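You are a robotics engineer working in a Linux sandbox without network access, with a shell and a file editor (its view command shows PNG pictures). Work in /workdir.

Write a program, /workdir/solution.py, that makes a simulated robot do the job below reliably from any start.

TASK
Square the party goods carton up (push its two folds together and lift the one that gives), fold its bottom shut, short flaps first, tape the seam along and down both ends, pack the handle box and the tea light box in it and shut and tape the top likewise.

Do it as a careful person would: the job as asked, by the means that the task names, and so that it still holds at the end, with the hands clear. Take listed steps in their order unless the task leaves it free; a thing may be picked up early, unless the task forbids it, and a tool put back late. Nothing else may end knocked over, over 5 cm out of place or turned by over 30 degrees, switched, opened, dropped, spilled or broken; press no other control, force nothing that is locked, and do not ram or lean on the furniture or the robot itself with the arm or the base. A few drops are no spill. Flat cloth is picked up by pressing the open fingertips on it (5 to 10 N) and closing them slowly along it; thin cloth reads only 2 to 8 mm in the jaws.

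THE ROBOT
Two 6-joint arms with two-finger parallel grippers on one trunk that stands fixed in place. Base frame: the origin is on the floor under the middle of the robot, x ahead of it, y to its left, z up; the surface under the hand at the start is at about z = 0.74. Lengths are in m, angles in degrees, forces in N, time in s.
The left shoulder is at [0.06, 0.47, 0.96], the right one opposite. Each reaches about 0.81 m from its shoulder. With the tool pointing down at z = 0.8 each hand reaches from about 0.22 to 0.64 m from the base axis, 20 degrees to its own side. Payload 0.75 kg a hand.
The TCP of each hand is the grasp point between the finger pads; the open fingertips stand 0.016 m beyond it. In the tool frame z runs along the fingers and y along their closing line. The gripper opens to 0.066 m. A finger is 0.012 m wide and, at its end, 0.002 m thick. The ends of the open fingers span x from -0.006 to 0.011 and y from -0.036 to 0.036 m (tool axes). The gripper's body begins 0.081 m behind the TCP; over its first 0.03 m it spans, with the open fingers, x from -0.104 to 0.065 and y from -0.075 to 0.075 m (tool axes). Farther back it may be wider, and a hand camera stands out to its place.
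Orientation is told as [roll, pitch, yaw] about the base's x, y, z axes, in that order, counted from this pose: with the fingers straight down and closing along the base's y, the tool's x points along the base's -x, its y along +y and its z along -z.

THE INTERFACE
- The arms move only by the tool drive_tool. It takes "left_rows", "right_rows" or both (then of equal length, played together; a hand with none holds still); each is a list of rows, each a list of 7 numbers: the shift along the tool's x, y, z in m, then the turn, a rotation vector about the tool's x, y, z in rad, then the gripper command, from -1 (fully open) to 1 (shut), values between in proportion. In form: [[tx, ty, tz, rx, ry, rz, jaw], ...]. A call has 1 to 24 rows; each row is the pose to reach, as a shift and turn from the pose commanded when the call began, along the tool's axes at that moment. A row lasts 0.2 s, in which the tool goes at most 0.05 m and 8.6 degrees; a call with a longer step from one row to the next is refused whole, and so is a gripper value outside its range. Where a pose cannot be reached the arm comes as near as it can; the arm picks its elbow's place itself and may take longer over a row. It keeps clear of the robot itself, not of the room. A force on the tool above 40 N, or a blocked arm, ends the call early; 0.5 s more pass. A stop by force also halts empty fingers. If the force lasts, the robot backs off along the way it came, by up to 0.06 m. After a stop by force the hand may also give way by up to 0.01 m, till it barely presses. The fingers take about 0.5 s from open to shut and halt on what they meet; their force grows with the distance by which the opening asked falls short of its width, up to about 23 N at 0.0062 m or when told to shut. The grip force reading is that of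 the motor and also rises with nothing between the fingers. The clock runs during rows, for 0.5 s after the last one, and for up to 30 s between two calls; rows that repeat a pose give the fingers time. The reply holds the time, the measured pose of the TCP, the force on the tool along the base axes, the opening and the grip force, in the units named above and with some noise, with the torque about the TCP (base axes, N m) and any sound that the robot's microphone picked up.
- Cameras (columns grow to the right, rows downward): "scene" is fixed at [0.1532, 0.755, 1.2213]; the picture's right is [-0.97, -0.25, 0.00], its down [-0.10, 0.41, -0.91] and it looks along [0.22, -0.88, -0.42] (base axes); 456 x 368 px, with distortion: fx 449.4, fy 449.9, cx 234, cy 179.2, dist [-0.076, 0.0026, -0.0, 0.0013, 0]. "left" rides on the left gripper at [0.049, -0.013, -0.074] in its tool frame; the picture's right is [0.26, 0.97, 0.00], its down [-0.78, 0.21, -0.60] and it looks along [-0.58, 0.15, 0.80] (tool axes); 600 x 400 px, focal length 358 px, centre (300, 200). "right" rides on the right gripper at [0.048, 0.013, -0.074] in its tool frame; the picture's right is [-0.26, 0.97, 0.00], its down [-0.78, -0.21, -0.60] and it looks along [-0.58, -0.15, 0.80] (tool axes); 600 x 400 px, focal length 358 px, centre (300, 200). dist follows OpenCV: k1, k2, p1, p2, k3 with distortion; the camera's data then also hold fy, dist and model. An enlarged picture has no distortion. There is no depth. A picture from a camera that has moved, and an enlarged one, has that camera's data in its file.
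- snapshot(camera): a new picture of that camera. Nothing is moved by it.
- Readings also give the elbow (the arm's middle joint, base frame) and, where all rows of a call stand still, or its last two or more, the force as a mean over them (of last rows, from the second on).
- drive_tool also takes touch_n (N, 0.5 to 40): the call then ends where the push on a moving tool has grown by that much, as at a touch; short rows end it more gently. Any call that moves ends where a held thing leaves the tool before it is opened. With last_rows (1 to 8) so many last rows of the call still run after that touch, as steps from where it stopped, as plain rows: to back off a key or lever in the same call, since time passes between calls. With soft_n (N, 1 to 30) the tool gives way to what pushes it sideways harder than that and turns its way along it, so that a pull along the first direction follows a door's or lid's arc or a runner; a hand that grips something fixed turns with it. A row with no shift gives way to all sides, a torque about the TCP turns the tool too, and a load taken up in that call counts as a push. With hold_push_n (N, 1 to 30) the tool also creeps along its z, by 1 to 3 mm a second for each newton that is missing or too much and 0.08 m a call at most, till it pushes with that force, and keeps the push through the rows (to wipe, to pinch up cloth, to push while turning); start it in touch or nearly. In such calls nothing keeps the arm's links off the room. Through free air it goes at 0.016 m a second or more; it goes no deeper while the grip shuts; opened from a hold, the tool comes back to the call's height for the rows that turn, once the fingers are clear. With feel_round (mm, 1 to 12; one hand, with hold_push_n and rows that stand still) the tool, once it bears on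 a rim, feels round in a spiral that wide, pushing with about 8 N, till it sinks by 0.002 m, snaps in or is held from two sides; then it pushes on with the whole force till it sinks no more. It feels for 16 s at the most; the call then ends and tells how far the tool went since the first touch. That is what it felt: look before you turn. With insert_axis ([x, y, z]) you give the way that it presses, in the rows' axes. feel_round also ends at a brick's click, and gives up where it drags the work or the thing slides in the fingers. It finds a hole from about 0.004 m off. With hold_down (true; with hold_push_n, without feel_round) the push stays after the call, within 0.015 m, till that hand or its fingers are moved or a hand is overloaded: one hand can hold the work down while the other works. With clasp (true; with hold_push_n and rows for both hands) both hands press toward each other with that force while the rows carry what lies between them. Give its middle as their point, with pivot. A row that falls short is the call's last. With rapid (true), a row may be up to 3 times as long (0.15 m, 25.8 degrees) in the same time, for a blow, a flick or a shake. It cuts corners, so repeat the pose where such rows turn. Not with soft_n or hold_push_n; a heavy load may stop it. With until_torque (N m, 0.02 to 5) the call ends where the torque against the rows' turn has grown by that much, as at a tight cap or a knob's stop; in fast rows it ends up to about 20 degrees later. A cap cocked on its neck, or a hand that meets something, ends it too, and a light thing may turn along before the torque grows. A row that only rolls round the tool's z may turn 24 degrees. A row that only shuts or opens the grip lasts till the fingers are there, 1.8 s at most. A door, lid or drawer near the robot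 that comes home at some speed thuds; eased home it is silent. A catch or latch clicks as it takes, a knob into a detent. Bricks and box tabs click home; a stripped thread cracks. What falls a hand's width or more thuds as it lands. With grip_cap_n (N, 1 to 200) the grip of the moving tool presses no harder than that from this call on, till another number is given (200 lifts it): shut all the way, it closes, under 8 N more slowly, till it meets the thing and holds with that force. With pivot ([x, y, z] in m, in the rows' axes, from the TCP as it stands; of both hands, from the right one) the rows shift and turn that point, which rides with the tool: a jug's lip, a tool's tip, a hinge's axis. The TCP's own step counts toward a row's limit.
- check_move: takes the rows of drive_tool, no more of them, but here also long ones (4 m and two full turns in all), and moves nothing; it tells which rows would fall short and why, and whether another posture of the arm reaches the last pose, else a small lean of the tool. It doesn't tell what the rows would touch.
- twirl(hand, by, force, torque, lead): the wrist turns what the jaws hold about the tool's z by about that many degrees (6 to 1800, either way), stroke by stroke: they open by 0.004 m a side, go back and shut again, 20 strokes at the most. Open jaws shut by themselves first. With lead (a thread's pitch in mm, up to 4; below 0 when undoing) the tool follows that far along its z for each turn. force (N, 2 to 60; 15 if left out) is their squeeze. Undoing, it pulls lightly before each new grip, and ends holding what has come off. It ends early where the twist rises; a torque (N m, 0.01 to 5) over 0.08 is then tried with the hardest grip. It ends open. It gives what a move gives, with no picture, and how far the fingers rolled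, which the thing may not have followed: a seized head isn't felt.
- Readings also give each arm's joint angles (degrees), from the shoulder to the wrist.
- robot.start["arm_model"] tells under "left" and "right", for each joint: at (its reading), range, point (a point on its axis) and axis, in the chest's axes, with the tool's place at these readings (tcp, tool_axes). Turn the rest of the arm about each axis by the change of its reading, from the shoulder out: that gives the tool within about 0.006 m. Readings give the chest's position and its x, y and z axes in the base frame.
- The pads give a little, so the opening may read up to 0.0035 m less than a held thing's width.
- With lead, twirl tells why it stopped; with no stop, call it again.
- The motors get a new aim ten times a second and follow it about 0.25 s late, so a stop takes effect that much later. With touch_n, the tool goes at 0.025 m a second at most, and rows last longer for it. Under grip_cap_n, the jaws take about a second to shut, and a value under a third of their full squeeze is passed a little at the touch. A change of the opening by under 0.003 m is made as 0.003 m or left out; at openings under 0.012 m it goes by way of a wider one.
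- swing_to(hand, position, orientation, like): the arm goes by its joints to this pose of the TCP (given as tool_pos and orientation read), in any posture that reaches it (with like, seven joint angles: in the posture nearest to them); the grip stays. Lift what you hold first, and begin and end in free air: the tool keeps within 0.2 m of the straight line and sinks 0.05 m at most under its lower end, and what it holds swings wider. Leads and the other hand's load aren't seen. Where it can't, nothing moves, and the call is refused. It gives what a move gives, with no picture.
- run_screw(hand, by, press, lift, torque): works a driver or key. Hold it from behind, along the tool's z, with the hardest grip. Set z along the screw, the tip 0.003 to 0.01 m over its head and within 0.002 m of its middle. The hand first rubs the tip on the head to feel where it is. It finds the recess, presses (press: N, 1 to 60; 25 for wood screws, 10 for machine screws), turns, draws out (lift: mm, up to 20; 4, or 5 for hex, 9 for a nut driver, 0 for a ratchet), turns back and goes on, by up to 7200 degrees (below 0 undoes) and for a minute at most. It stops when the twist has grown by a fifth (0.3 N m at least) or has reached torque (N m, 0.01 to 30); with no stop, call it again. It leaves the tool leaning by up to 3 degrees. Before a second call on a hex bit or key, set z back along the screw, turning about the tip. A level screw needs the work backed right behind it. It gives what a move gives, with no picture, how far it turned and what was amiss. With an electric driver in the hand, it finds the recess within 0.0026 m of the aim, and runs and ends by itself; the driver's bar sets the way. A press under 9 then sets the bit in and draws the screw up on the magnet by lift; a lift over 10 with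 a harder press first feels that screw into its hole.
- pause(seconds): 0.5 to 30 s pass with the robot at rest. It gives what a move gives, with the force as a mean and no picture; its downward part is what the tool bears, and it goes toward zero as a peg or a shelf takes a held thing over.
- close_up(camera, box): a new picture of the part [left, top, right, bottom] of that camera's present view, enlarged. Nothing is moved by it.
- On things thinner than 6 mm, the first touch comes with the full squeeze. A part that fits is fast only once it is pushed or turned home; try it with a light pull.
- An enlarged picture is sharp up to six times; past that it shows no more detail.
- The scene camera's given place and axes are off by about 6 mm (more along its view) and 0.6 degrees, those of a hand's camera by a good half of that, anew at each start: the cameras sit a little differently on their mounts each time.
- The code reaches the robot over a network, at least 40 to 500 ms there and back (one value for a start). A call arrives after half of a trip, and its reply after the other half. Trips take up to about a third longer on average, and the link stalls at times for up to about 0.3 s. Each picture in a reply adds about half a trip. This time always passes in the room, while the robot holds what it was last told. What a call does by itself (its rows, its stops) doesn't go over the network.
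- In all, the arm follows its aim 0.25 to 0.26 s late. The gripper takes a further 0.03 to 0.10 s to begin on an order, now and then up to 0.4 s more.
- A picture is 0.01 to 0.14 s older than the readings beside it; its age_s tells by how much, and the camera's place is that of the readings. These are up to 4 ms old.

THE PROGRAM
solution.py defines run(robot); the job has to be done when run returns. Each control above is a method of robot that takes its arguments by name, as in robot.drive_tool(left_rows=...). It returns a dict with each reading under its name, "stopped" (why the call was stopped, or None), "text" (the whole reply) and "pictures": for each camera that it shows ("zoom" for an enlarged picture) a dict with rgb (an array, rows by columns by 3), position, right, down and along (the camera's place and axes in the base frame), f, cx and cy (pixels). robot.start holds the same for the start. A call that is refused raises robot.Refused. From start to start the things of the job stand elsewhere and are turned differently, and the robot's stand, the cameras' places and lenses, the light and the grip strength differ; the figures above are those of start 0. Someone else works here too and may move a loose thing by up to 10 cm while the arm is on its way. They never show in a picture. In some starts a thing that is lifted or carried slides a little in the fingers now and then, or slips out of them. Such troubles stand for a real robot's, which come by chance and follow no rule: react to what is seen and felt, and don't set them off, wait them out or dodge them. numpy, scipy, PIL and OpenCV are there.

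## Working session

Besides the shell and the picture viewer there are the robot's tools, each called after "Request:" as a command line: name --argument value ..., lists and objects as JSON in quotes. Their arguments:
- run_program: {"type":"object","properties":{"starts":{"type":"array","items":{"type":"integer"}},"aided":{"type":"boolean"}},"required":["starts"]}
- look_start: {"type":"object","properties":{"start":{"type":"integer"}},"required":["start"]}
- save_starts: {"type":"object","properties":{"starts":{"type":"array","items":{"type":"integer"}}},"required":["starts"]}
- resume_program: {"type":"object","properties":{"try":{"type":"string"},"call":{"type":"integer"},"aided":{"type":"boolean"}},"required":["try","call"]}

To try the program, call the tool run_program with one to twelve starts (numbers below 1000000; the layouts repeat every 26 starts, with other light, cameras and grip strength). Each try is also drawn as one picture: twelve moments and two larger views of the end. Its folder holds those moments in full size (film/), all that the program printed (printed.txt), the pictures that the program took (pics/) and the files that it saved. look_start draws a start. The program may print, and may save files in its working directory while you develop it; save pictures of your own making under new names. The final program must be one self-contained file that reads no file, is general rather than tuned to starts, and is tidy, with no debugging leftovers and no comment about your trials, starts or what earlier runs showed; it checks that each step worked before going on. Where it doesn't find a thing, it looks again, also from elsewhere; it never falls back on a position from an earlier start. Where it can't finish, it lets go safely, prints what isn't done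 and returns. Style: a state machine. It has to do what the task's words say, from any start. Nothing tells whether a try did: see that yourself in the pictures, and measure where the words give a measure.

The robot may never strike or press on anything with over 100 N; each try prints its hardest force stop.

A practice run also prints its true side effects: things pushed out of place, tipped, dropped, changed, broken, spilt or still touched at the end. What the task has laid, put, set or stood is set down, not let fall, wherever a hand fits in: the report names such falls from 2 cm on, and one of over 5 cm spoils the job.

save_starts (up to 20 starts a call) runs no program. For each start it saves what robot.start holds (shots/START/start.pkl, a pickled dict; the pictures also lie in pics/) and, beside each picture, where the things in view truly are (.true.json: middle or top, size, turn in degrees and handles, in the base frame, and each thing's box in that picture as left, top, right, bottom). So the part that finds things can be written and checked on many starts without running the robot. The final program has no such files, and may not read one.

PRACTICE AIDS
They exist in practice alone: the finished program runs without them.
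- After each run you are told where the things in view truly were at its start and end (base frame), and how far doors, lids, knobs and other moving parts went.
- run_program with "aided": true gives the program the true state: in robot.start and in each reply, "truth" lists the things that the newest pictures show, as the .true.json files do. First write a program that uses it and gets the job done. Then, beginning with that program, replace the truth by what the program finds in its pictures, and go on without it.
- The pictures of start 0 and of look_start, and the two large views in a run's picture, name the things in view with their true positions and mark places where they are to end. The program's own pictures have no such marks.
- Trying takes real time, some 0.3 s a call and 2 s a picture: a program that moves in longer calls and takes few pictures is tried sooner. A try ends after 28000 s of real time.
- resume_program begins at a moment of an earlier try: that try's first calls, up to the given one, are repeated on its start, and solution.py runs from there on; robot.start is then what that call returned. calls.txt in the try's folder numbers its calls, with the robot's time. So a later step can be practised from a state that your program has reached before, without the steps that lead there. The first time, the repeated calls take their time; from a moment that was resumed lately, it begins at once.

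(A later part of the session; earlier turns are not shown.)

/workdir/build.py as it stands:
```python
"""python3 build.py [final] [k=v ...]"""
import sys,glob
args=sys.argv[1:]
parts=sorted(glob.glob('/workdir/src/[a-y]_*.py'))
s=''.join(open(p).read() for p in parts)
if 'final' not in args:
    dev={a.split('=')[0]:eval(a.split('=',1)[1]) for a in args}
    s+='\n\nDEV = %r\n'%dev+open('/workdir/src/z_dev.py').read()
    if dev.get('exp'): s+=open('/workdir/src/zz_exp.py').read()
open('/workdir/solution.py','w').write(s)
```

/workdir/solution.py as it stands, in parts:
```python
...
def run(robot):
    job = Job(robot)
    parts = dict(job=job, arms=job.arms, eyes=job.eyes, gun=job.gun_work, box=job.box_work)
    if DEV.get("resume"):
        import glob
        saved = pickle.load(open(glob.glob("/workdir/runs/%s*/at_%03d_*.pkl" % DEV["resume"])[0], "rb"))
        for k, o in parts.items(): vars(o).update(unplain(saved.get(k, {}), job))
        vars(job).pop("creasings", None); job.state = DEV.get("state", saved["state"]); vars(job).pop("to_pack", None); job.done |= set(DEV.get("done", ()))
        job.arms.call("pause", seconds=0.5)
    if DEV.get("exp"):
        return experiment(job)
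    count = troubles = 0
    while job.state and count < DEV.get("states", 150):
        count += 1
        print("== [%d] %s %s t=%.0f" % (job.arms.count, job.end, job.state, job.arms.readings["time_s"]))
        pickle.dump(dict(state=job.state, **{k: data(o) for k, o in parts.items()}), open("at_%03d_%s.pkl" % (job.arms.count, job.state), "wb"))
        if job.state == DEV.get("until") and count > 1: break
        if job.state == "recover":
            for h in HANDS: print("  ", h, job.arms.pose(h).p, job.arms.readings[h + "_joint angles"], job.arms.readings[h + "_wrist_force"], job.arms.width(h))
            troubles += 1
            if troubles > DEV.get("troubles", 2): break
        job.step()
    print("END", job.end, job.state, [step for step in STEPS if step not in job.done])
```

View /workdir/view/a.png

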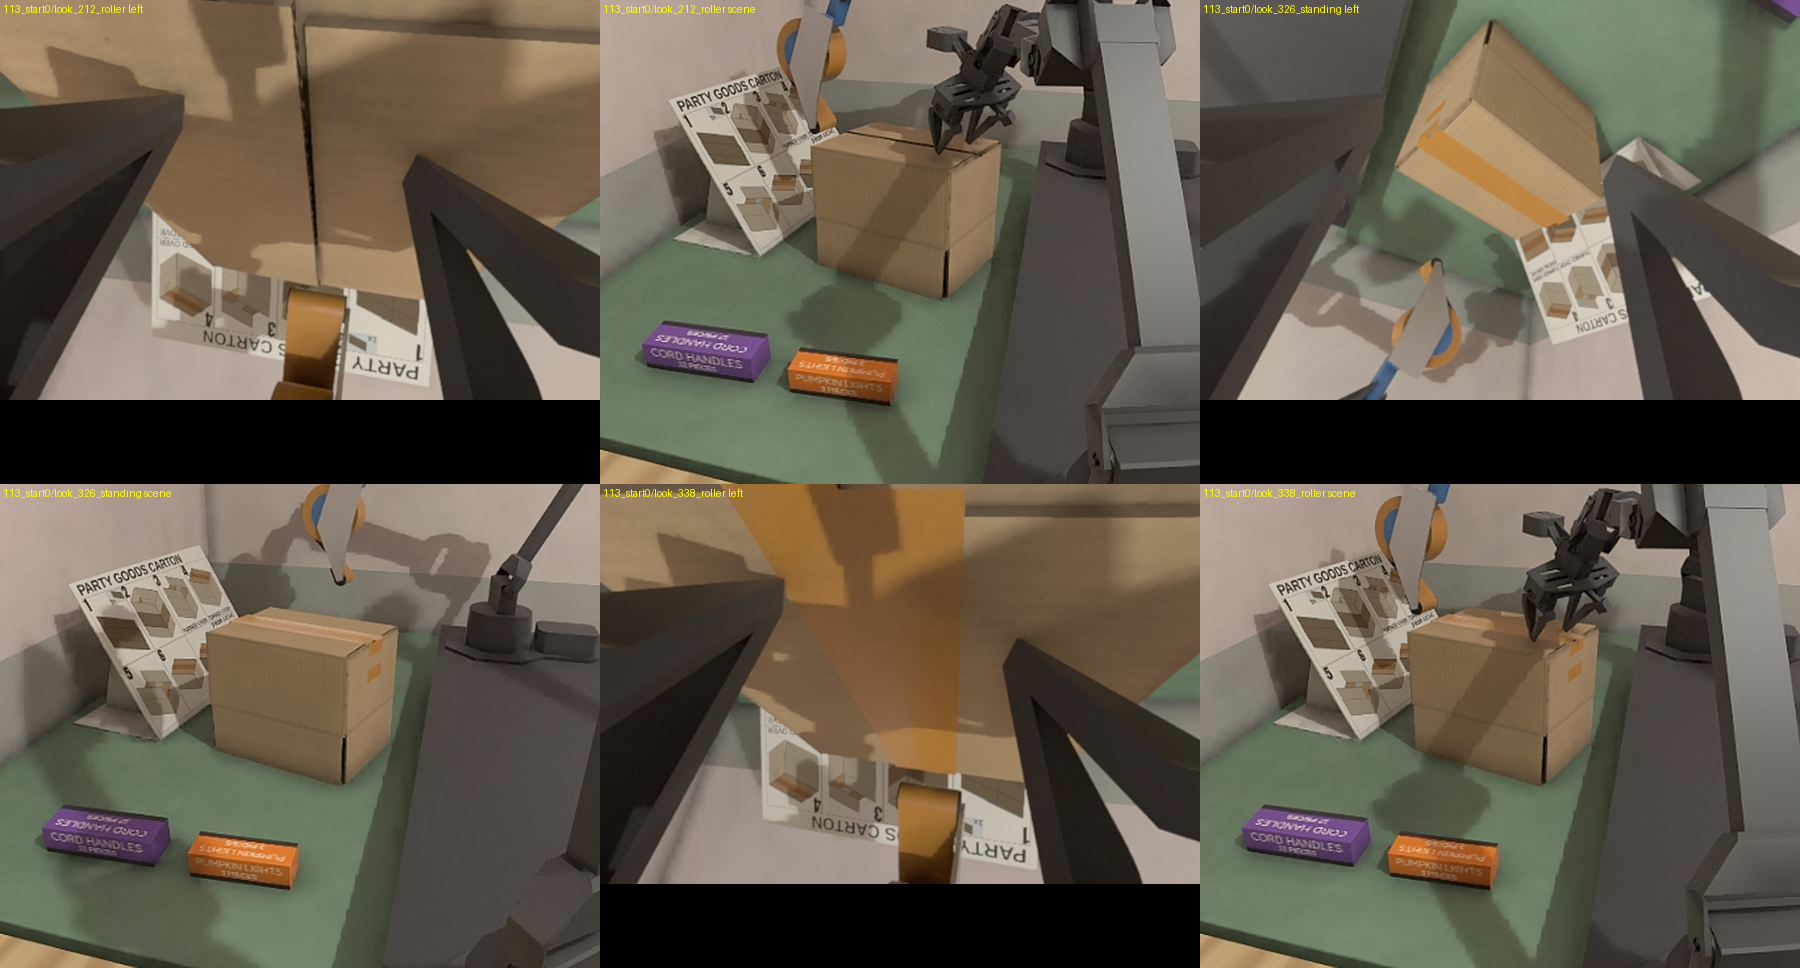

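```bash
cd /workdir; python3 build.py "resume=('113_start0',246)" "until='check_tape'" "roller='scene'" loud=1; sed -i 's/^    if DEV.get("exp"):/    if not hasattr(job, "bends"): job.bends = Counter()\n    if DEV.get("exp"):/' solution.py
```

```text
(no output)
```

Request:
resume_program --try "113_start0" --call 246 --aided true

```text
start 0: the program ran to its end; ended at 604 s after 215 calls; force stops 0; side effects: parcel back bottom is still touched; tape gun is still touched; picture: runs/115_start0/film.png
truly, at the start (base frame, m): party goods carton middle [0.271, -0.126, 0.742], turned -64.0 degrees; handle box middle [0.27, 0.193, 0.759], turned -99.0 degrees; party goods carton inside top [0.222, -0.15, 0.828], turned -64.0 degrees; tea light box middle [0.443, 0.113, 0.758], turned -46.0 degrees; party goods carton left wall middle [0.255, -0.094, 0.749], turned to 2.0 degrees (shut 90.0, open 0.0); party goods carton back wall middle [0.345, -0.279, 0.752], turned to 178.0 degrees (shut 90.0, open 0.0); party goods carton front top flap middle [0.364, -0.08, 0.742], turned to 0.0 degrees (shut 90.0, open 0.0); party goods carton left top flap middle [0.345, -0.051, 0.749], turned to 0.0 degrees (shut 90.0, open 0.0); party goods carton back top flap middle [0.438, -0.233, 0.752], turned to 0.0 degrees (shut 90.0, open 0.0); party goods carton left bottom flap middle [0.165, -0.138, 0.749], turned to 0.0 degrees (shut 90.0, open 0.0); party goods carton back bottom flap middle [0.252, -0.324, 0.752], turned to 0.0 degrees (shut 90.0, open 0.0)
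truly, at the end (base frame, m): handle box middle [0.554, 0.212, 0.759], turned 3.0 degrees; tea light box middle [0.366, 0.212, 0.758], turned 4.0 degrees; party goods carton back bottom flap middle [0.395, -0.08, 0.947], turned to 90.3 degrees (shut 90.0, open 0.0); party goods carton back wall middle [0.406, -0.039, 0.886], turned to 92.2 degrees (shut 90.0, open 0.0); party goods carton left bottom flap middle [0.304, -0.103, 0.942], turned to 91.7 degrees (shut 90.0, open 0.0); party goods carton front bottom flap middle [0.367, -0.163, 0.947], turned to 89.9 degrees (shut 90.0, open 0.0); blue tape gun middle [0.238, -0.129, 1.169], turned -19.0 degrees; party goods carton left wall middle [0.263, -0.09, 0.886], turned to 87.8 degrees (shut 90.0, open 0.0); party goods carton back top flap middle [0.405, -0.042, 0.783], turned to 4.5 degrees (shut 90.0, open 0.0); party goods carton left top flap middle [0.263, -0.09, 0.786], turned to 0.0 degrees (shut 90.0, open 0.0); party goods carton right top flap middle [0.498, -0.153, 0.786], turned to 0.0 degrees (shut 90.0, open 0.0); party goods carton front top flap middle [0.355, -0.206, 0.783], turned to -1.4 degrees (shut 90.0, open 0.0); carton leaflet middle [0.694, -0.292, 0.873], turned -97.0 degrees
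truly, parts that move: party goods carton left wall turns from 90 (shut) to 0 (open) degrees: 2 at the start, 2 to 133.6 on the way, 87.8 at the end; party goods carton back wall turns from 90 (shut) to 0 (open) degrees: 178 at the start, 46.4 to 178 on the way, 92.2 at the end; party goods carton front top flap turns from 90 (shut) to 0 (open) degrees: 0 at the start, -1.6 to 5.9 on the way, -1.4 at the end; party goods carton left top flap turns from 90 (shut) to 0 (open) degrees: 0 at the start, 0 to 0 on the way, 0 at the end; party goods carton back top flap turns from 90 (shut) to 0 (open) degrees: 0 at the start, -2.7 to 4.5 on the way, 4.5 at the end; party goods carton left bottom flap turns from 90 (shut) to 0 (open) degrees: 0 at the start, -2.7 to 163.4 on the way, 91.7 at the end; party goods carton back bottom flap turns from 90 (shut) to 0 (open) degrees: 0 at the start, -2.2 to 90.3 on the way, 90.3 at the end; party goods carton front bottom flap turns from 90 (shut) to 0 (open) degrees: 90.3 at the start, 89.9 to 90.3 on the way, 89.9 at the end
== [247] bottom tape_near_end t=450
== [461] bottom check_tape t=604
END bottom check_tape ['tape the bottom', 'pack the handle box', 'pack the tea light box', 'fold the top shut', 'tape the top', 'put the tape gun back']
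```

```bash
cd /workdir; cut -c1-170 runs/115_start0/tape.txt | head -58
```

```text
[250] (123 -33 57) side -0 read (109 -1 -9) est (107 0) true*(111 -2 12) lean 67 C(379 -122 165.0) F(-6 5 2) T1.03 w24.6  rip
[253] (131 -33 57) side -0 read (118 -2 -9) est (115 -1) true*(120 -3 12) lean 67 C(379 -122 165.0) F(-6 4 2) T0.79 w24.6 
[256] (139 -33 57) side -0 read (139 2 -32) est (137 4) true*(173 8 -65) lean 47 C(379 -122 165.0) F(-5 5 -6) T-0.37 w23.2 
[259] (139 -14 57) side -0 read (140 1 -18) est (137 3) true*(173 6 -52) lean 47 C(379 -122 165.0) F(-0 0 -8) T-0.49 w23.2 
[262] (127 -14 57) side 7 read (129 9 -15) est (127 10) true*(161 13 -46) lean 48 C(379 -122 165.0) F(8 -8 -6) T-0.31 w23.2 
[265] (120 -14 57) side 7 read (121 11 -16) est (119 13) true*(155 18 -49) lean 48 C(379 -122 165.0) F(8 -7 -5) T-0.44 w23.2 
[268] (113 -14 57) side 7 read (115 12 -17) est (113 13) true*(148 18 -50) lean 47 C(379 -122 165.0) F(7 -8 -6) T-0.44 w23.2 
[271] (106 -14 57) side 7 read (108 11 -17) est (106 12) true*(141 16 -50) lean 47 C(379 -122 165.0) F(7 -8 -5) T-0.41 w23.2 
[274] (99 -14 57) side 7 read (103 10 -17) est (101 12) true*(135 17 -50) lean 47 C(379 -122 165.0) F(7 -8 -5) T-0.48 w23.0 
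[277] (92 -14 57) side 7 read (103 9 -20) est (100 11) true*(136 16 -51) lean 47 C(379 -122 165.0) F(9 -7 -4) T-0.74 w23.0 
[280] (85 -14 57) side 7 read (100 7 -21) est (98 9) true*(136 19 -55) lean 45 C(379 -122 165.0) F(9 -7 -4) T-0.90 w23.4 
[283] (82 -26 57) side 7 read (99 7 -31) est (97 9) true*(136 18 -66) lean 45 C(379 -122 165.0) F(7 -4 -3) T-1.03 w23.4 
[286] (81 -38 57) side 7 read (99 6 -40) est (96 7) true*(134 17 -73) lean 45 C(379 -122 165.0) F(6 0 1) T-1.02 w23.4 
[289] (81 -50 57) side 7 read (98 7 -51) est (96 8) true*(135 18 -86) lean 44 C(379 -122 165.0) F(5 -1 -1) T-1.10 w23.4 
[292] (80 -62 57) side 7 read (98 5 -62) est (95 6) true*(136 15 -98) lean 44 C(379 -122 165.0) F(5 0 -1) T-1.02 w23.4 
[295] (144 -62 57) side 7 read (141 10 -60) est (138 12) true*(178 22 -95) lean 46 C(379 -122 165.0) F(-6 6 -3) T-0.47 w23.4  snap
[298] (139 -14 57) side 7 read (138 10 -20) est (135 24) true*(173 22 -54) lean 47 C(379 -122 165.0) F(0 -1 -8) T-0.45 w23.4 
[301] (127 -14 57) side -6 read (126 2 -20) est (124 16) true*(160 13 -53) lean 47 C(379 -122 165.0) F(1 0 -7) T-0.51 w23.4 
[304] (120 -14 57) side -6 read (123 -2 -18) est (121 13) true*(158 8 -52) lean 47 C(379 -122 165.0) F(7 -7 -5) T-0.46 w23.4 
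[307] (113 -14 57) side -6 read (115 -3 -18) est (113 12) true*(149 10 -51) lean 47 C(379 -122 165.0) F(8 -8 -5) T-0.44 w23.4 
[310] (106 -14 57) side -6 read (108 -1 -18) est (106 14) true*(143 10 -51) lean 47 C(379 -122 165.0) F(6 -9 -5) T-0.46 w23.4 
[313] (99 -14 57) side -6 read (102 -1 -19) est (99 13) true*(137 12 -52) lean 47 C(379 -122 165.0) F(6 -8 -6) T-0.45 w23.4 
[316] (92 -14 57) side -6 read (101 -3 -21) est (99 12) true*(135 7 -53) lean 47 C(379 -122 165.0) F(8 -8 -5) T-0.62 w23.4 
[319] (85 -14 57) side -6 read (100 -6 -23) est (98 9) true*(136 8 -57) lean 45 C(379 -122 165.0) F(9 -8 -4) T-0.93 w23.4 
[322] (82 -26 57) side -6 read (100 -8 -32) est (97 6) true*(135 3 -66) lean 45 C(379 -122 165.0) F(8 -3 -3) T-1.01 w23.4 
[325] (82 -38 57) side -6 read (99 -8 -39) est (96 6) true*(136 3 -74) lean 44 C(379 -122 165.0) F(5 -1 -0) T-0.97 w23.4 
[328] (81 -50 57) side -6 read (99 -8 -50) est (96 6) true*(134 3 -84) lean 45 C(379 -122 165.0) F(6 -0 -0) T-0.99 w23.4 
[331] (81 -62 57) side -6 read (98 -10 -63) est (95 5) true*(134 2 -98) lean 45 C(379 -122 165.0) F(5 -1 -0) T-0.99 w23.4 
[334] (144 -62 57) side -6 read (141 -2 -61) est (139 12) true*(178 8 -96) lean 46 C(379 -122 165.0) F(-7 6 -5) T-0.46 w23.4 
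[337] (139 -14 57) side -6 read (140 -3 -20) est (138 -14) true*(175 9 -54) lean 47 C(379 -122 165.0) F(1 -1 -8) T-0.42 w23.4 
[340] (127 -14 57) side 19 read (126 19 -16) est (124 8) true*(161 31 -50) lean 47 C(379 -122 165.0) F(5 -8 -5) T-0.44 w23.4 
[343] (120 -14 57) side 19 read (121 21 -16) est (119 10) true*(156 33 -51) lean 47 C(379 -122 165.0) F(7 -8 -5) T-0.32 w23.4 
[346] (113 -14 57) side 19 read (115 22 -17) est (113 11) true*(149 36 -51) lean 47 C(379 -122 165.0) F(7 -7 -4) T-0.43 w23.4 
[349] (106 -14 57) side 19 read (108 23 -17) est (106 11) true*(142 34 -50) lean 47 C(379 -122 165.0) F(6 -7 -5) T-0.42 w23.4 
[352] (99 -14 57) side 19 read (101 22 -17) est (99 10) true*(137 33 -51) lean 47 C(379 -122 165.0) F(7 -7 -5) T-0.45 w23.4 
[355] (92 -14 57) side 19 read (101 20 -19) est (98 9) true*(137 33 -53) lean 46 C(379 -122 165.0) F(10 -7 -5) T-0.72 w23.4 
[358] (85 -14 57) side 19 read (100 19 -21) est (98 8) true*(136 33 -55) lean 45 C(379 -122 165.0) F(10 -7 -4) T-0.93 w23.4 
[361] (82 -26 57) side 19 read (99 17 -31) est (97 6) true*(136 29 -66) lean 45 C(379 -122 165.0) F(8 -4 -2) T-1.02 w23.4 
[364] (81 -38 57) side 19 read (98 17 -39) est (96 6) true*(137 29 -74) lean 44 C(379 -122 165.0) F(6 1 -1) T-1.05 w23.4 
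[367] (80 -50 57) side 19 read (98 16 -51) est (95 4) true*(136 28 -86) lean 44 C(379 -122 165.0) F(6 -1 -1) T-1.06 w23.4 
[370] (80 -62 57) side 19 read (97 15 -62) est (95 4) true*(135 27 -96) lean 44 C(379 -122 165.0) F(6 -0 -1) T-1.07 w23.4 
[373] (144 -62 57) side 19 read (141 21 -58) est (138 10) true*(178 31 -94) lean 46 C(379 -122 165.0) F(-6 5 -4) T-0.52 w23.4 
[376] (139 -14 57) side 19 read (139 21 -20) est (137 49) true*(175 32 -54) lean 47 C(379 -122 165.0) F(0 -1 -10) T-0.49 w23.4 
[379] (127 -14 57) side -19 read (127 -12 -15) est (124 15) true*(162 -2 -49) lean 46 C(379 -122 165.0) F(-4 6 -5) T-0.49 w23.4 
[382] (120 -14 57) side -19 read (123 -15 -16) est (121 12) true*(158 -2 -50) lean 46 C(379 -122 165.0) F(4 -5 -3) T-0.49 w23.4 
[385] (113 -14 57) side -19 read (115 -16 -20) est (113 12) true*(149 -3 -53) lean 47 C(379 -122 165.0) F(7 -8 -4) T-0.48 w23.4 
[388] (106 -14 57) side -19 read (108 -16 -21) est (106 12) true*(142 -2 -55) lean 47 C(379 -122 165.0) F(7 -9 -5) T-0.44 w23.4 
[391] (99 -14 57) side -19 read (101 -15 -21) est (99 12) true*(134 -3 -54) lean 47 C(379 -122 165.0) F(6 -9 -6) T-0.48 w23.4 
[394] (92 -14 57) side -19 read (100 -18 -22) est (98 10) true*(136 -4 -56) lean 46 C(379 -122 165.0) F(8 -7 -5) T-0.68 w23.4 
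[397] (85 -14 57) side -19 read (100 -20 -24) est (97 7) true*(135 -7 -58) lean 45 C(379 -122 165.0) F(10 -8 -4) T-0.89 w23.4 
[400] (78 -14 57) side -19 read (99 -22 -26) est (96 6) true*(135 -8 -60) lean 45 C(379 -122 165.0) F(11 -8 -4) T-1.08 w23.4  rip
[403] (81 -26 57) side -19 read (98 -21 -31) est (96 7) true*(133 -8 -65) lean 45 C(379 -122 165.0) F(7 -3 -1) T-1.02 w23.4 
[406] (80 -38 57) side -19 read (97 -21 -41) est (95 7) true*(134 -7 -76) lean 44 C(379 -122 165.0) F(5 -1 0) T-0.99 w23.5 
[409] (79 -50 57) side -19 read (97 -21 -53) est (95 7) true*(134 -7 -88) lean 44 C(379 -122 165.0) F(5 -1 0) T-1.01 w23.5 
[412] (79 -62 57) side -19 read (97 -21 -64) est (94 7) true*(134 -7 -100) lean 44 C(379 -122 165.0) F(5 -0 -1) T-0.95 w23.5 
[415] (144 -62 57) side -19 read (143 -17 -62) est (141 11) true*(179 -3 -97) lean 46 C(379 -122 165.0) F(-6 6 -4) T-0.45 w23.4 
[418] (139 -14 57) side -19 read (139 -15 -21) est (137 -40) true*(174 -2 -56) lean 47 C(379 -122 165.0) F(0 -1 -9) T-0.46 w23.4 
[421] (127 -14 57) side 32 read (129 32 -16) est (126 7) true*(165 44 -51) lean 47 C(379 -122 165.0) F(6 -7 -5) T-0.43 w23.4 
```

```bash
cd /workdir; for f in $(grep -l "true\*" runs/*/tape.txt); do echo $f $(grep " 57) \| 5[0-9]) " $f | grep "T-0.[6-9]\|T-1" | head -1 | cut -c1-150); done | grep true | cut -c6-170; grep -h "roller (" runs/113_*/log.txt runs/109_*/log.txt | cut -c1-130
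```

```text
097_start14/tape.txt [299] (101 -20 57) side 13 read (120 12 -26) est (110 -6) true*(135 -20 -27) lean 51 T-1.07 w22.6 rip
098_start14/tape.txt [300] (101 -8 57) side 32 read (117 31 -13) est (110 4) true*(136 -4 -14) lean 51 T-1.06 w22.4 rip
099_start14/tape.txt [296] (101 -8 57) side 31 read (117 30 -13) est (108 3) true*(135 -8 -11) lean 52 C(368 -142 170.0) F(11 -6 -5) T-0.97 w22.2 rip
100_start14/tape.txt [301] (122 -12 57) side 26 read (131 27 -15) est (124 10) true*(137 7 -5) lean 55 C(364 -132 166.0) F(11 -4 -6) T-0.77 w21.8
101_start14/tape.txt [301] (120 -15 57) side 26 read (130 28 -19) est (122 11) true*(137 8 -13) lean 54 C(364 -132 166.0) F(9 -5 -4) T-0.73 w21.8
115_start0/tape.txt [277] (92 -14 57) side 7 read (103 9 -20) est (100 11) true*(136 16 -51) lean 47 C(379 -122 165.0) F(9 -7 -4) T-0.74 w23.0
   [209] roller (377 -130 163.3)err(1 3 -1.7) at (-162 45 987) hand (128 27 177) err (2 2 1) sup 0.76 0.82
   [212] roller (374 -128 163.3)err(-2 5 -1.7) at (-178 3 958) hand (131 18 180) err (-12 2 1) sup 0.73 0.84
   [335] roller (376 -119 164.8) at (-146 -41 961) hand (96 36 202) sup 0.68 0.81
   [221] roller (368 -139 165.9) at (-160 63 997) hand (151 27 157) sup 0.90 0.72
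   [224] roller (370 -140 165.6) at (-151 -2 959) hand (147 36 156) sup 0.87 0.86
   [491] roller (407 -100 164.1) at (-137 50 923) hand (133 38 154) sup 0.92 0.68
   [494] roller (405 -104 164.3) at (-185 -0 868) hand (146 20 165) sup 0.91 0.79
   [497] roller (404 -106 164.4) at (-150 2 890) hand (143 31 159) sup 0.93 0.84
   [500] roller (405 -106 164.3) at (-161 -2 882) hand (143 30 161) sup 0.93 0.87
   [153] roller (367 -144 167.2)err(0 -5 0.2) at (-162 43 986) hand (134 21 179) err (-1 2 2) sup 0.87 0.84
   [156] roller (368 -144 167.2)err(1 -5 0.2) at (-163 -0 956) hand (135 22 181) err (-4 2 1) sup 0.86 0.88
   [455] roller (385 -100 168.7)err(4 1 0.7) at (-153 50 912) hand (135 25 169) err (5 5 3) sup 0.86 0.80
   [458] roller (387 -103 168.8)err(6 -2 0.8) at (-157 -2 875) hand (136 26 171) err (6 6 5) sup 0.87 0.87
   [233] roller (366 -139 167.0)err(1 -4 -0.0) at (-160 51 988) hand (139 25 172) err (2 -0 1) sup 0.85 0.83
   [236] roller (366 -141 167.1)err(1 -5 0.1) at (-163 -1 957) hand (141 24 172) err (-1 1 2) sup 0.86 0.85
```

```bash
cd /workdir && wc -l src/*.py && cat src/e_gun.py
```

```text
   354 src/a_base.py
   505 src/b_eyes.py
   335 src/c_hands.py
   156 src/d_boxes.py
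   264 src/e_gun.py
   360 src/f_job.py
   176 src/z_dev.py
    27 src/zz_exp.py
  2177 total


# ---------------------------------------------------------------------------- handling the tape gun

GUN_NOSE = 0.235
ROLLER_IN_HAND = vec(0.10, 0.036, 0.21)
NEAR_LEAN = 57


def holds_gun(arms):
    return 0.018 < arms.width("right") < 0.03


def check_gun(arms):
    if not holds_gun(arms):
        raise Dropped("the tape gun is not in the hand")


class GunWork:
    """The moves that the right hand makes with the tape gun."""

    def __init__(self, arms, eyes):
        self.arms, self.eyes = arms, eyes
        self.lying = None

    @staticmethod
    def on_arc(gun, angle, rise=0.0, jaw=SHUT):
        """The hand at the handle while the gun is tipped up by angle about its nose."""
        along = GUN_NOSE * (1 - cosd(angle)) - GUN_GRIP[2] * sind(angle)
        z = GUN_NOSE * sind(angle) + GUN_GRIP[2] * cosd(angle)
        return Pose(gun.point(GUN_GRIP[0] + along, GUN_GRIP[1], TABLE + z + rise),
                    leaning(gun.yaw + 180, angle / 3, 180), jaw)

    def grip_handle(self, gun):
        """Grips the lying gun's handle lightly; returns where the gun lies and the correction of the hand's aim."""
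        arms = self.arms
        arms.swing(right=self.on_arc(gun, 0, 0.16, OPEN))
        for _ in range(3):
            arms.move(right=self.on_arc(gun, 0, 0.09, OPEN))
            trim = arms.settle(right=self.on_arc(gun, 0, 0.09, OPEN))["right"]
            before, gun = gun, self.eyes.gun_below(gun)
            if before.distance(gun) < 0.015:
                break
        arms.move(right=[shifted(self.on_arc(gun, 0, rise, OPEN), trim) for rise in (0.05, -0.005)], step=0.015)
        arms.grip("right", SHUT, hold=6, grip_cap_n=13)
        self.lying = gun
        check_gun(arms)
        return gun, trim

    def take(self, gun):
        """Lifts the handle, so that the gun swings down in the light grip, then grips it hard."""
        arms = self.arms
        gun, trim = self.grip_handle(gun)
        arms.move(right=[shifted(self.on_arc(gun, angle, 0.006), trim) for angle in range(5, 61, 5)],
                  step=0.015, hold=0)
        arms.grip("right", SHUT, grip_cap_n=200)
        arms.move(right=shifted(self.on_arc(gun, 60, 0.07), vec(-0.03, 0, 0)), step=0.02, turn=4)
        check_gun(arms)
        return gun

    def put_back(self, gun, roller):
        """Sets the gun's nose on the table and lowers the handle; roller tells how the gun hangs in the hand."""
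        arms = self.arms
        steep = float(np.clip(0.75 * (90 - math.degrees(math.atan2(roller[0], roller[2]))), 30, 62))
        slide = np.clip(math.hypot(roller[0], roller[2]) - (GUN_ROLLER - GUN_GRIP)[0], -0.03, 0.03)
        gun = Place(*gun.point(-slide)[:2], gun.yaw)
        arms.move(right=shifted(self.on_arc(gun, steep, 0.07), vec(-0.03, 0, 0)), step=0.025, turn=5)
        check_gun(arms)
        arms.move(right=self.on_arc(gun, steep, 0.0), step=0.015, hold=0)
        arms.move(right=[self.on_arc(gun, angle, 0.002) for angle in np.linspace(steep, 0, 10)[1:-1]]
                  + [self.on_arc(gun, 0, -0.002)], step=0.015, hold=2, grip_cap_n=13)
        self.let_go(gun)

    def let_go(self, gun):
        self.arms.grip("right", OPEN, grip_cap_n=200)
        self.arms.move(right=self.on_arc(gun, 0, 0.14, OPEN), step=0.025)

    def lay_down(self):
        """Lays the gun, if it is in the hand, where it was just taken."""
        if holds_gun(self.arms):
            self.put_back(self.lying, ROLLER_IN_HAND)

    def slide(self, gun, goal):
        """Slides the lying gun to goal by its handle."""
        gun, trim = self.grip_handle(gun)
        self.arms.grip("right", SHUT, grip_cap_n=200)
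        self.arms.move(right=[shifted(self.on_arc(gun.toward(goal, share), 0, 0.002), trim)
                              for share in np.linspace(0, 1, 6)], step=0.012, turn=4)
        self.let_go(goal)

    def carry_out(self):
        self.arms.move(right=CARRY, step=0.025, turn=5)
        self.arms.swing(right=SKEWED, step=0.025, turn=6)
        self.arms.grip("right", SHUT)

    def carry_back(self):
        self.arms.move(right=SKEWED, step=0.025, turn=5)
        self.arms.swing(right=CARRY, step=0.025, turn=6)


CARRY = Pose(vec(0.31, -0.50, 1.14), leaning(180, 10, 180), SHUT)
SKEWED = Pose(vec(0.33, -0.36, 1.21), leaning(167, 20, -90) @ rot_y(-26), SHUT)


class Taping:
    """One run of the held gun up the far wall, along the seam and down the near wall.

    A stage is the roller's aim along the seam, its height over the top, and the lean of the gun toward the near end.
    The tape is heard to rip off its roll as it sticks, some three times on the way over a wall.
    """

    def __init__(self, arms, eyes, carton, end):
        self.arms, self.eyes, self.carton, self.end = arms, eyes, carton, end
        self.roller, self.trim, self.drift = ROLLER_IN_HAND, np.zeros(3), np.zeros(2)
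        self.along = self.depth = 0.0
        self.part, self.rips = "far", Counter()

    def pose(self, along, z, lean):
        """The hand's pose that has the gun hanging in the seam's plane at a stage."""
        skew = math.degrees(math.atan2(self.roller[0], self.roller[2]))
        offset = math.degrees(math.asin(unit(self.roller)[1]))
        for more in range(16):
            axes = leaning(self.carton.yaw, lean + offset + more, -90) @ rot_y(-skew)
            pose = Pose(self.carton.point(*(vec(along, 0, TOP[self.end] + z) + self.trim)) - axes @ self.roller, axes, SHUT)
            if stretch("right", pose) < 0.596:
                break
        return pose

    def read(self):
        """Where the arm's readings put the roller, in the carton's frame."""
        hand = self.arms.pose("right")
        return self.carton.local(hand.p + hand.R @ self.roller - TOP[self.end] * UP)

    def where(self):
        return self.read()[:2] + self.drift

    def go(self, along, z, lean):
        """Goes to a stage and returns the torque that pries the gun up."""
        self.arms.move(right=self.pose(along, z, lean), step=0.01)
        self.rips[self.part] += "rip" in self.arms.listen()
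        check_gun(self.arms)
        return self.arms.torque("right") @ heading(self.carton.yaw + 90)

    def line_up(self, carton):
        """Brings the roller over the far end of the seam and measures where it is in the hand."""
        arms, hover = self.arms, vec(-0.165, 0, 0.025)
        self.carton, self.trim, self.drift = carton, np.zeros(3), np.zeros(2)
        arms.move(right=self.pose(-0.15, 0.06, 25), step=0.025, turn=5)
        for _ in range(4):
            arms.move(right=self.pose(hover[0], hover[2], 15), step=0.015, hold=2)
            check_gun(arms)
            hand, lag = arms.pose("right"), hover + self.trim - self.read()
            self.carton, seen = self.eyes.roller(self.carton, self.end, self.roller)
            before, self.roller, self.trim = self.roller, (seen - hand.p) @ hand.R, lag * (0.5, 1, 0.5)
            if np.linalg.norm(self.roller - before) < 0.012:
                return
        raise Trouble("the tape gun does not keep its place in the hand")

    def watch(self):
        """Learns from the left hand's picture how far the roller has drifted from the readings."""
        try:
            error = self.eyes.roller_on_top(self.carton, self.end, self.where()[0]) - self.where()
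        except Unseen:
            return
        self.drift = np.clip(self.drift + np.clip(error, -0.012, 0.012), -0.045, (0.01, 0.045))

    def press(self, along, z, lean, inward, watched=False):
        """Goes to a stage and corrects the aim till the roller is on the seam and the torque shows a firm press.

        The wrist has play, so the roller only presses once the hand aims well into the carton.
        """
        for _ in range(5):
            torque = self.go(along + self.depth * inward[0], z + self.depth * inward[1], lean)
            if watched:
                self.watch()
            off = self.where()[1]
            self.trim[1] -= np.clip(0.8 * off, -0.012, 0.012)
            self.depth = min(self.depth + np.clip(0.012 * (0.9 - torque), -0.008, 0.008), 0.035)
            if torque > 0.45 and abs(off) < 0.007:
                return

    def wall(self, part, roll):
        """Rolls over a wall, and again to either side till the tape was heard to stick there."""
        self.part, start, best = part, self.drift[1], (-1, None)
        for shift in (0, 0.013, -0.013, 0.026, -0.026):
            before, self.drift[1] = self.rips[part], start + shift
            roll()
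            best = max(best, (self.rips[part] - before, self.drift[1]), key=lambda pair: pair[0])
            if self.rips[part] >= 3 or (self.rips[part] == 2 and shift < 0):
                break
        self.drift[1] = best[1]

    def up_far_wall(self):
        """Down the wall the gun has to hang plumb, or its plate is in the way; pressing there, the arm gives sideways."""
        wall = -HALF_LENGTH - ROLLER_RADIUS
        self.go(wall - 0.03, self.read()[2].clip(-0.02, 0.02), 11)
        self.go(wall - 0.02, -0.054, 3)
        free, self.depth = self.trim[1] - self.where()[1], 0.0
        self.trim[1], touches = free - 0.013, []
        for z, lean in ((-0.054, -5), (-0.038, -3), (-0.022, 0), (-0.009, 3), (0.002, 6)):
            self.press(wall + 0.034, z, lean, (1, 0))
            touches.append(self.read()[0])
        self.trim[1], self.along = free, float(np.median(touches))

    def over_far_edge(self):
        """Rounds the edge and tapes the first of the seam, as far as the left hand leaves room."""
        edge, self.depth, self.part = self.along + 0.014, 0.004, "top"
        self.go(edge, 0.014, 12)
        self.trim[1] -= self.where()[1]
        self.go(edge + 0.014, 0.004, 16)
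        for self.along in edge + vec(0.03, 0.047, 0.064):
            self.press(*self.on_top(), (0, -1))
        self.drift[0] = -0.018

    def on_top(self):
        lean = float(np.interp(self.along, (-0.08, -0.04, 0.1), (17, 19, NEAR_LEAN)))
        return self.along, ROLLER_RADIUS - 0.02 - 0.0008 * (lean - 19), lean

    def roll_to(self, goal, watched=False):
        """Rolls along the top till the roller has come so far."""
        for _ in range(10):
            self.along += 0.018
            self.press(*self.on_top(), (0, -1), watched)
            if self.where()[0] > goal:
                return
        raise Trouble("the roller does not get along the seam")

    def off_near_edge(self):
        """Rolls on till the gun drops off the near edge."""
        for _ in range(10):
            self.along += 0.008
            along, z, lean = self.on_top()
            if self.go(along, z - self.depth, lean) < -0.1:
                return
        raise Trouble("the roller does not come to the carton's near edge")

    def down_near_wall(self):
        """Feels for the wall right under its edge and rolls down it, gently, so that the carton stays."""
        for z in (-0.014, -0.024, -0.034):
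            self.go(self.along, z, NEAR_LEAN)
            self.trim[1] -= self.where()[1] - 0.011
            for along in self.along - np.arange(0.012, 0.075, 0.007):
                torque = self.go(along, z, NEAR_LEAN)
                if self.read()[0] - along > 0.015 or torque > 0:
                    break
            if self.read()[0] - along > 0.015 and torque < 0:
                break
        else:
            raise Trouble("the roller does not meet the near wall")
        for z in np.arange(z - 0.012, z - 0.05, -0.012):
            self.go(self.read()[0] - 0.018, z, NEAR_LEAN)
        self.go(self.along + 0.005, z, NEAR_LEAN)

    def cut(self):
        """Draws the gun away till the tape breaks on its blade."""
        self.go(0.19, 0.07, 46)
        self.arms.move(right=self.pose(0.05, 0.1, 36), step=0.025, turn=5)

    def withdraw(self):
        """Takes the gun off the carton from wherever it is."""
        hand, (along, _, z) = self.arms.pose("right", SHUT), self.read()
        aside = shifted(hand, (z < 0.01) * math.copysign(0.03, along) * heading(self.carton.yaw))
        path = [pose for pose in (aside, shifted(aside, max(0, 0.06 - z) * UP)) if posture("right", pose) is not None]
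        self.arms.move(right=path + [self.pose(np.clip(along, -0.15, 0.05), 0.1, 30)], step=0.015, turn=5)
```

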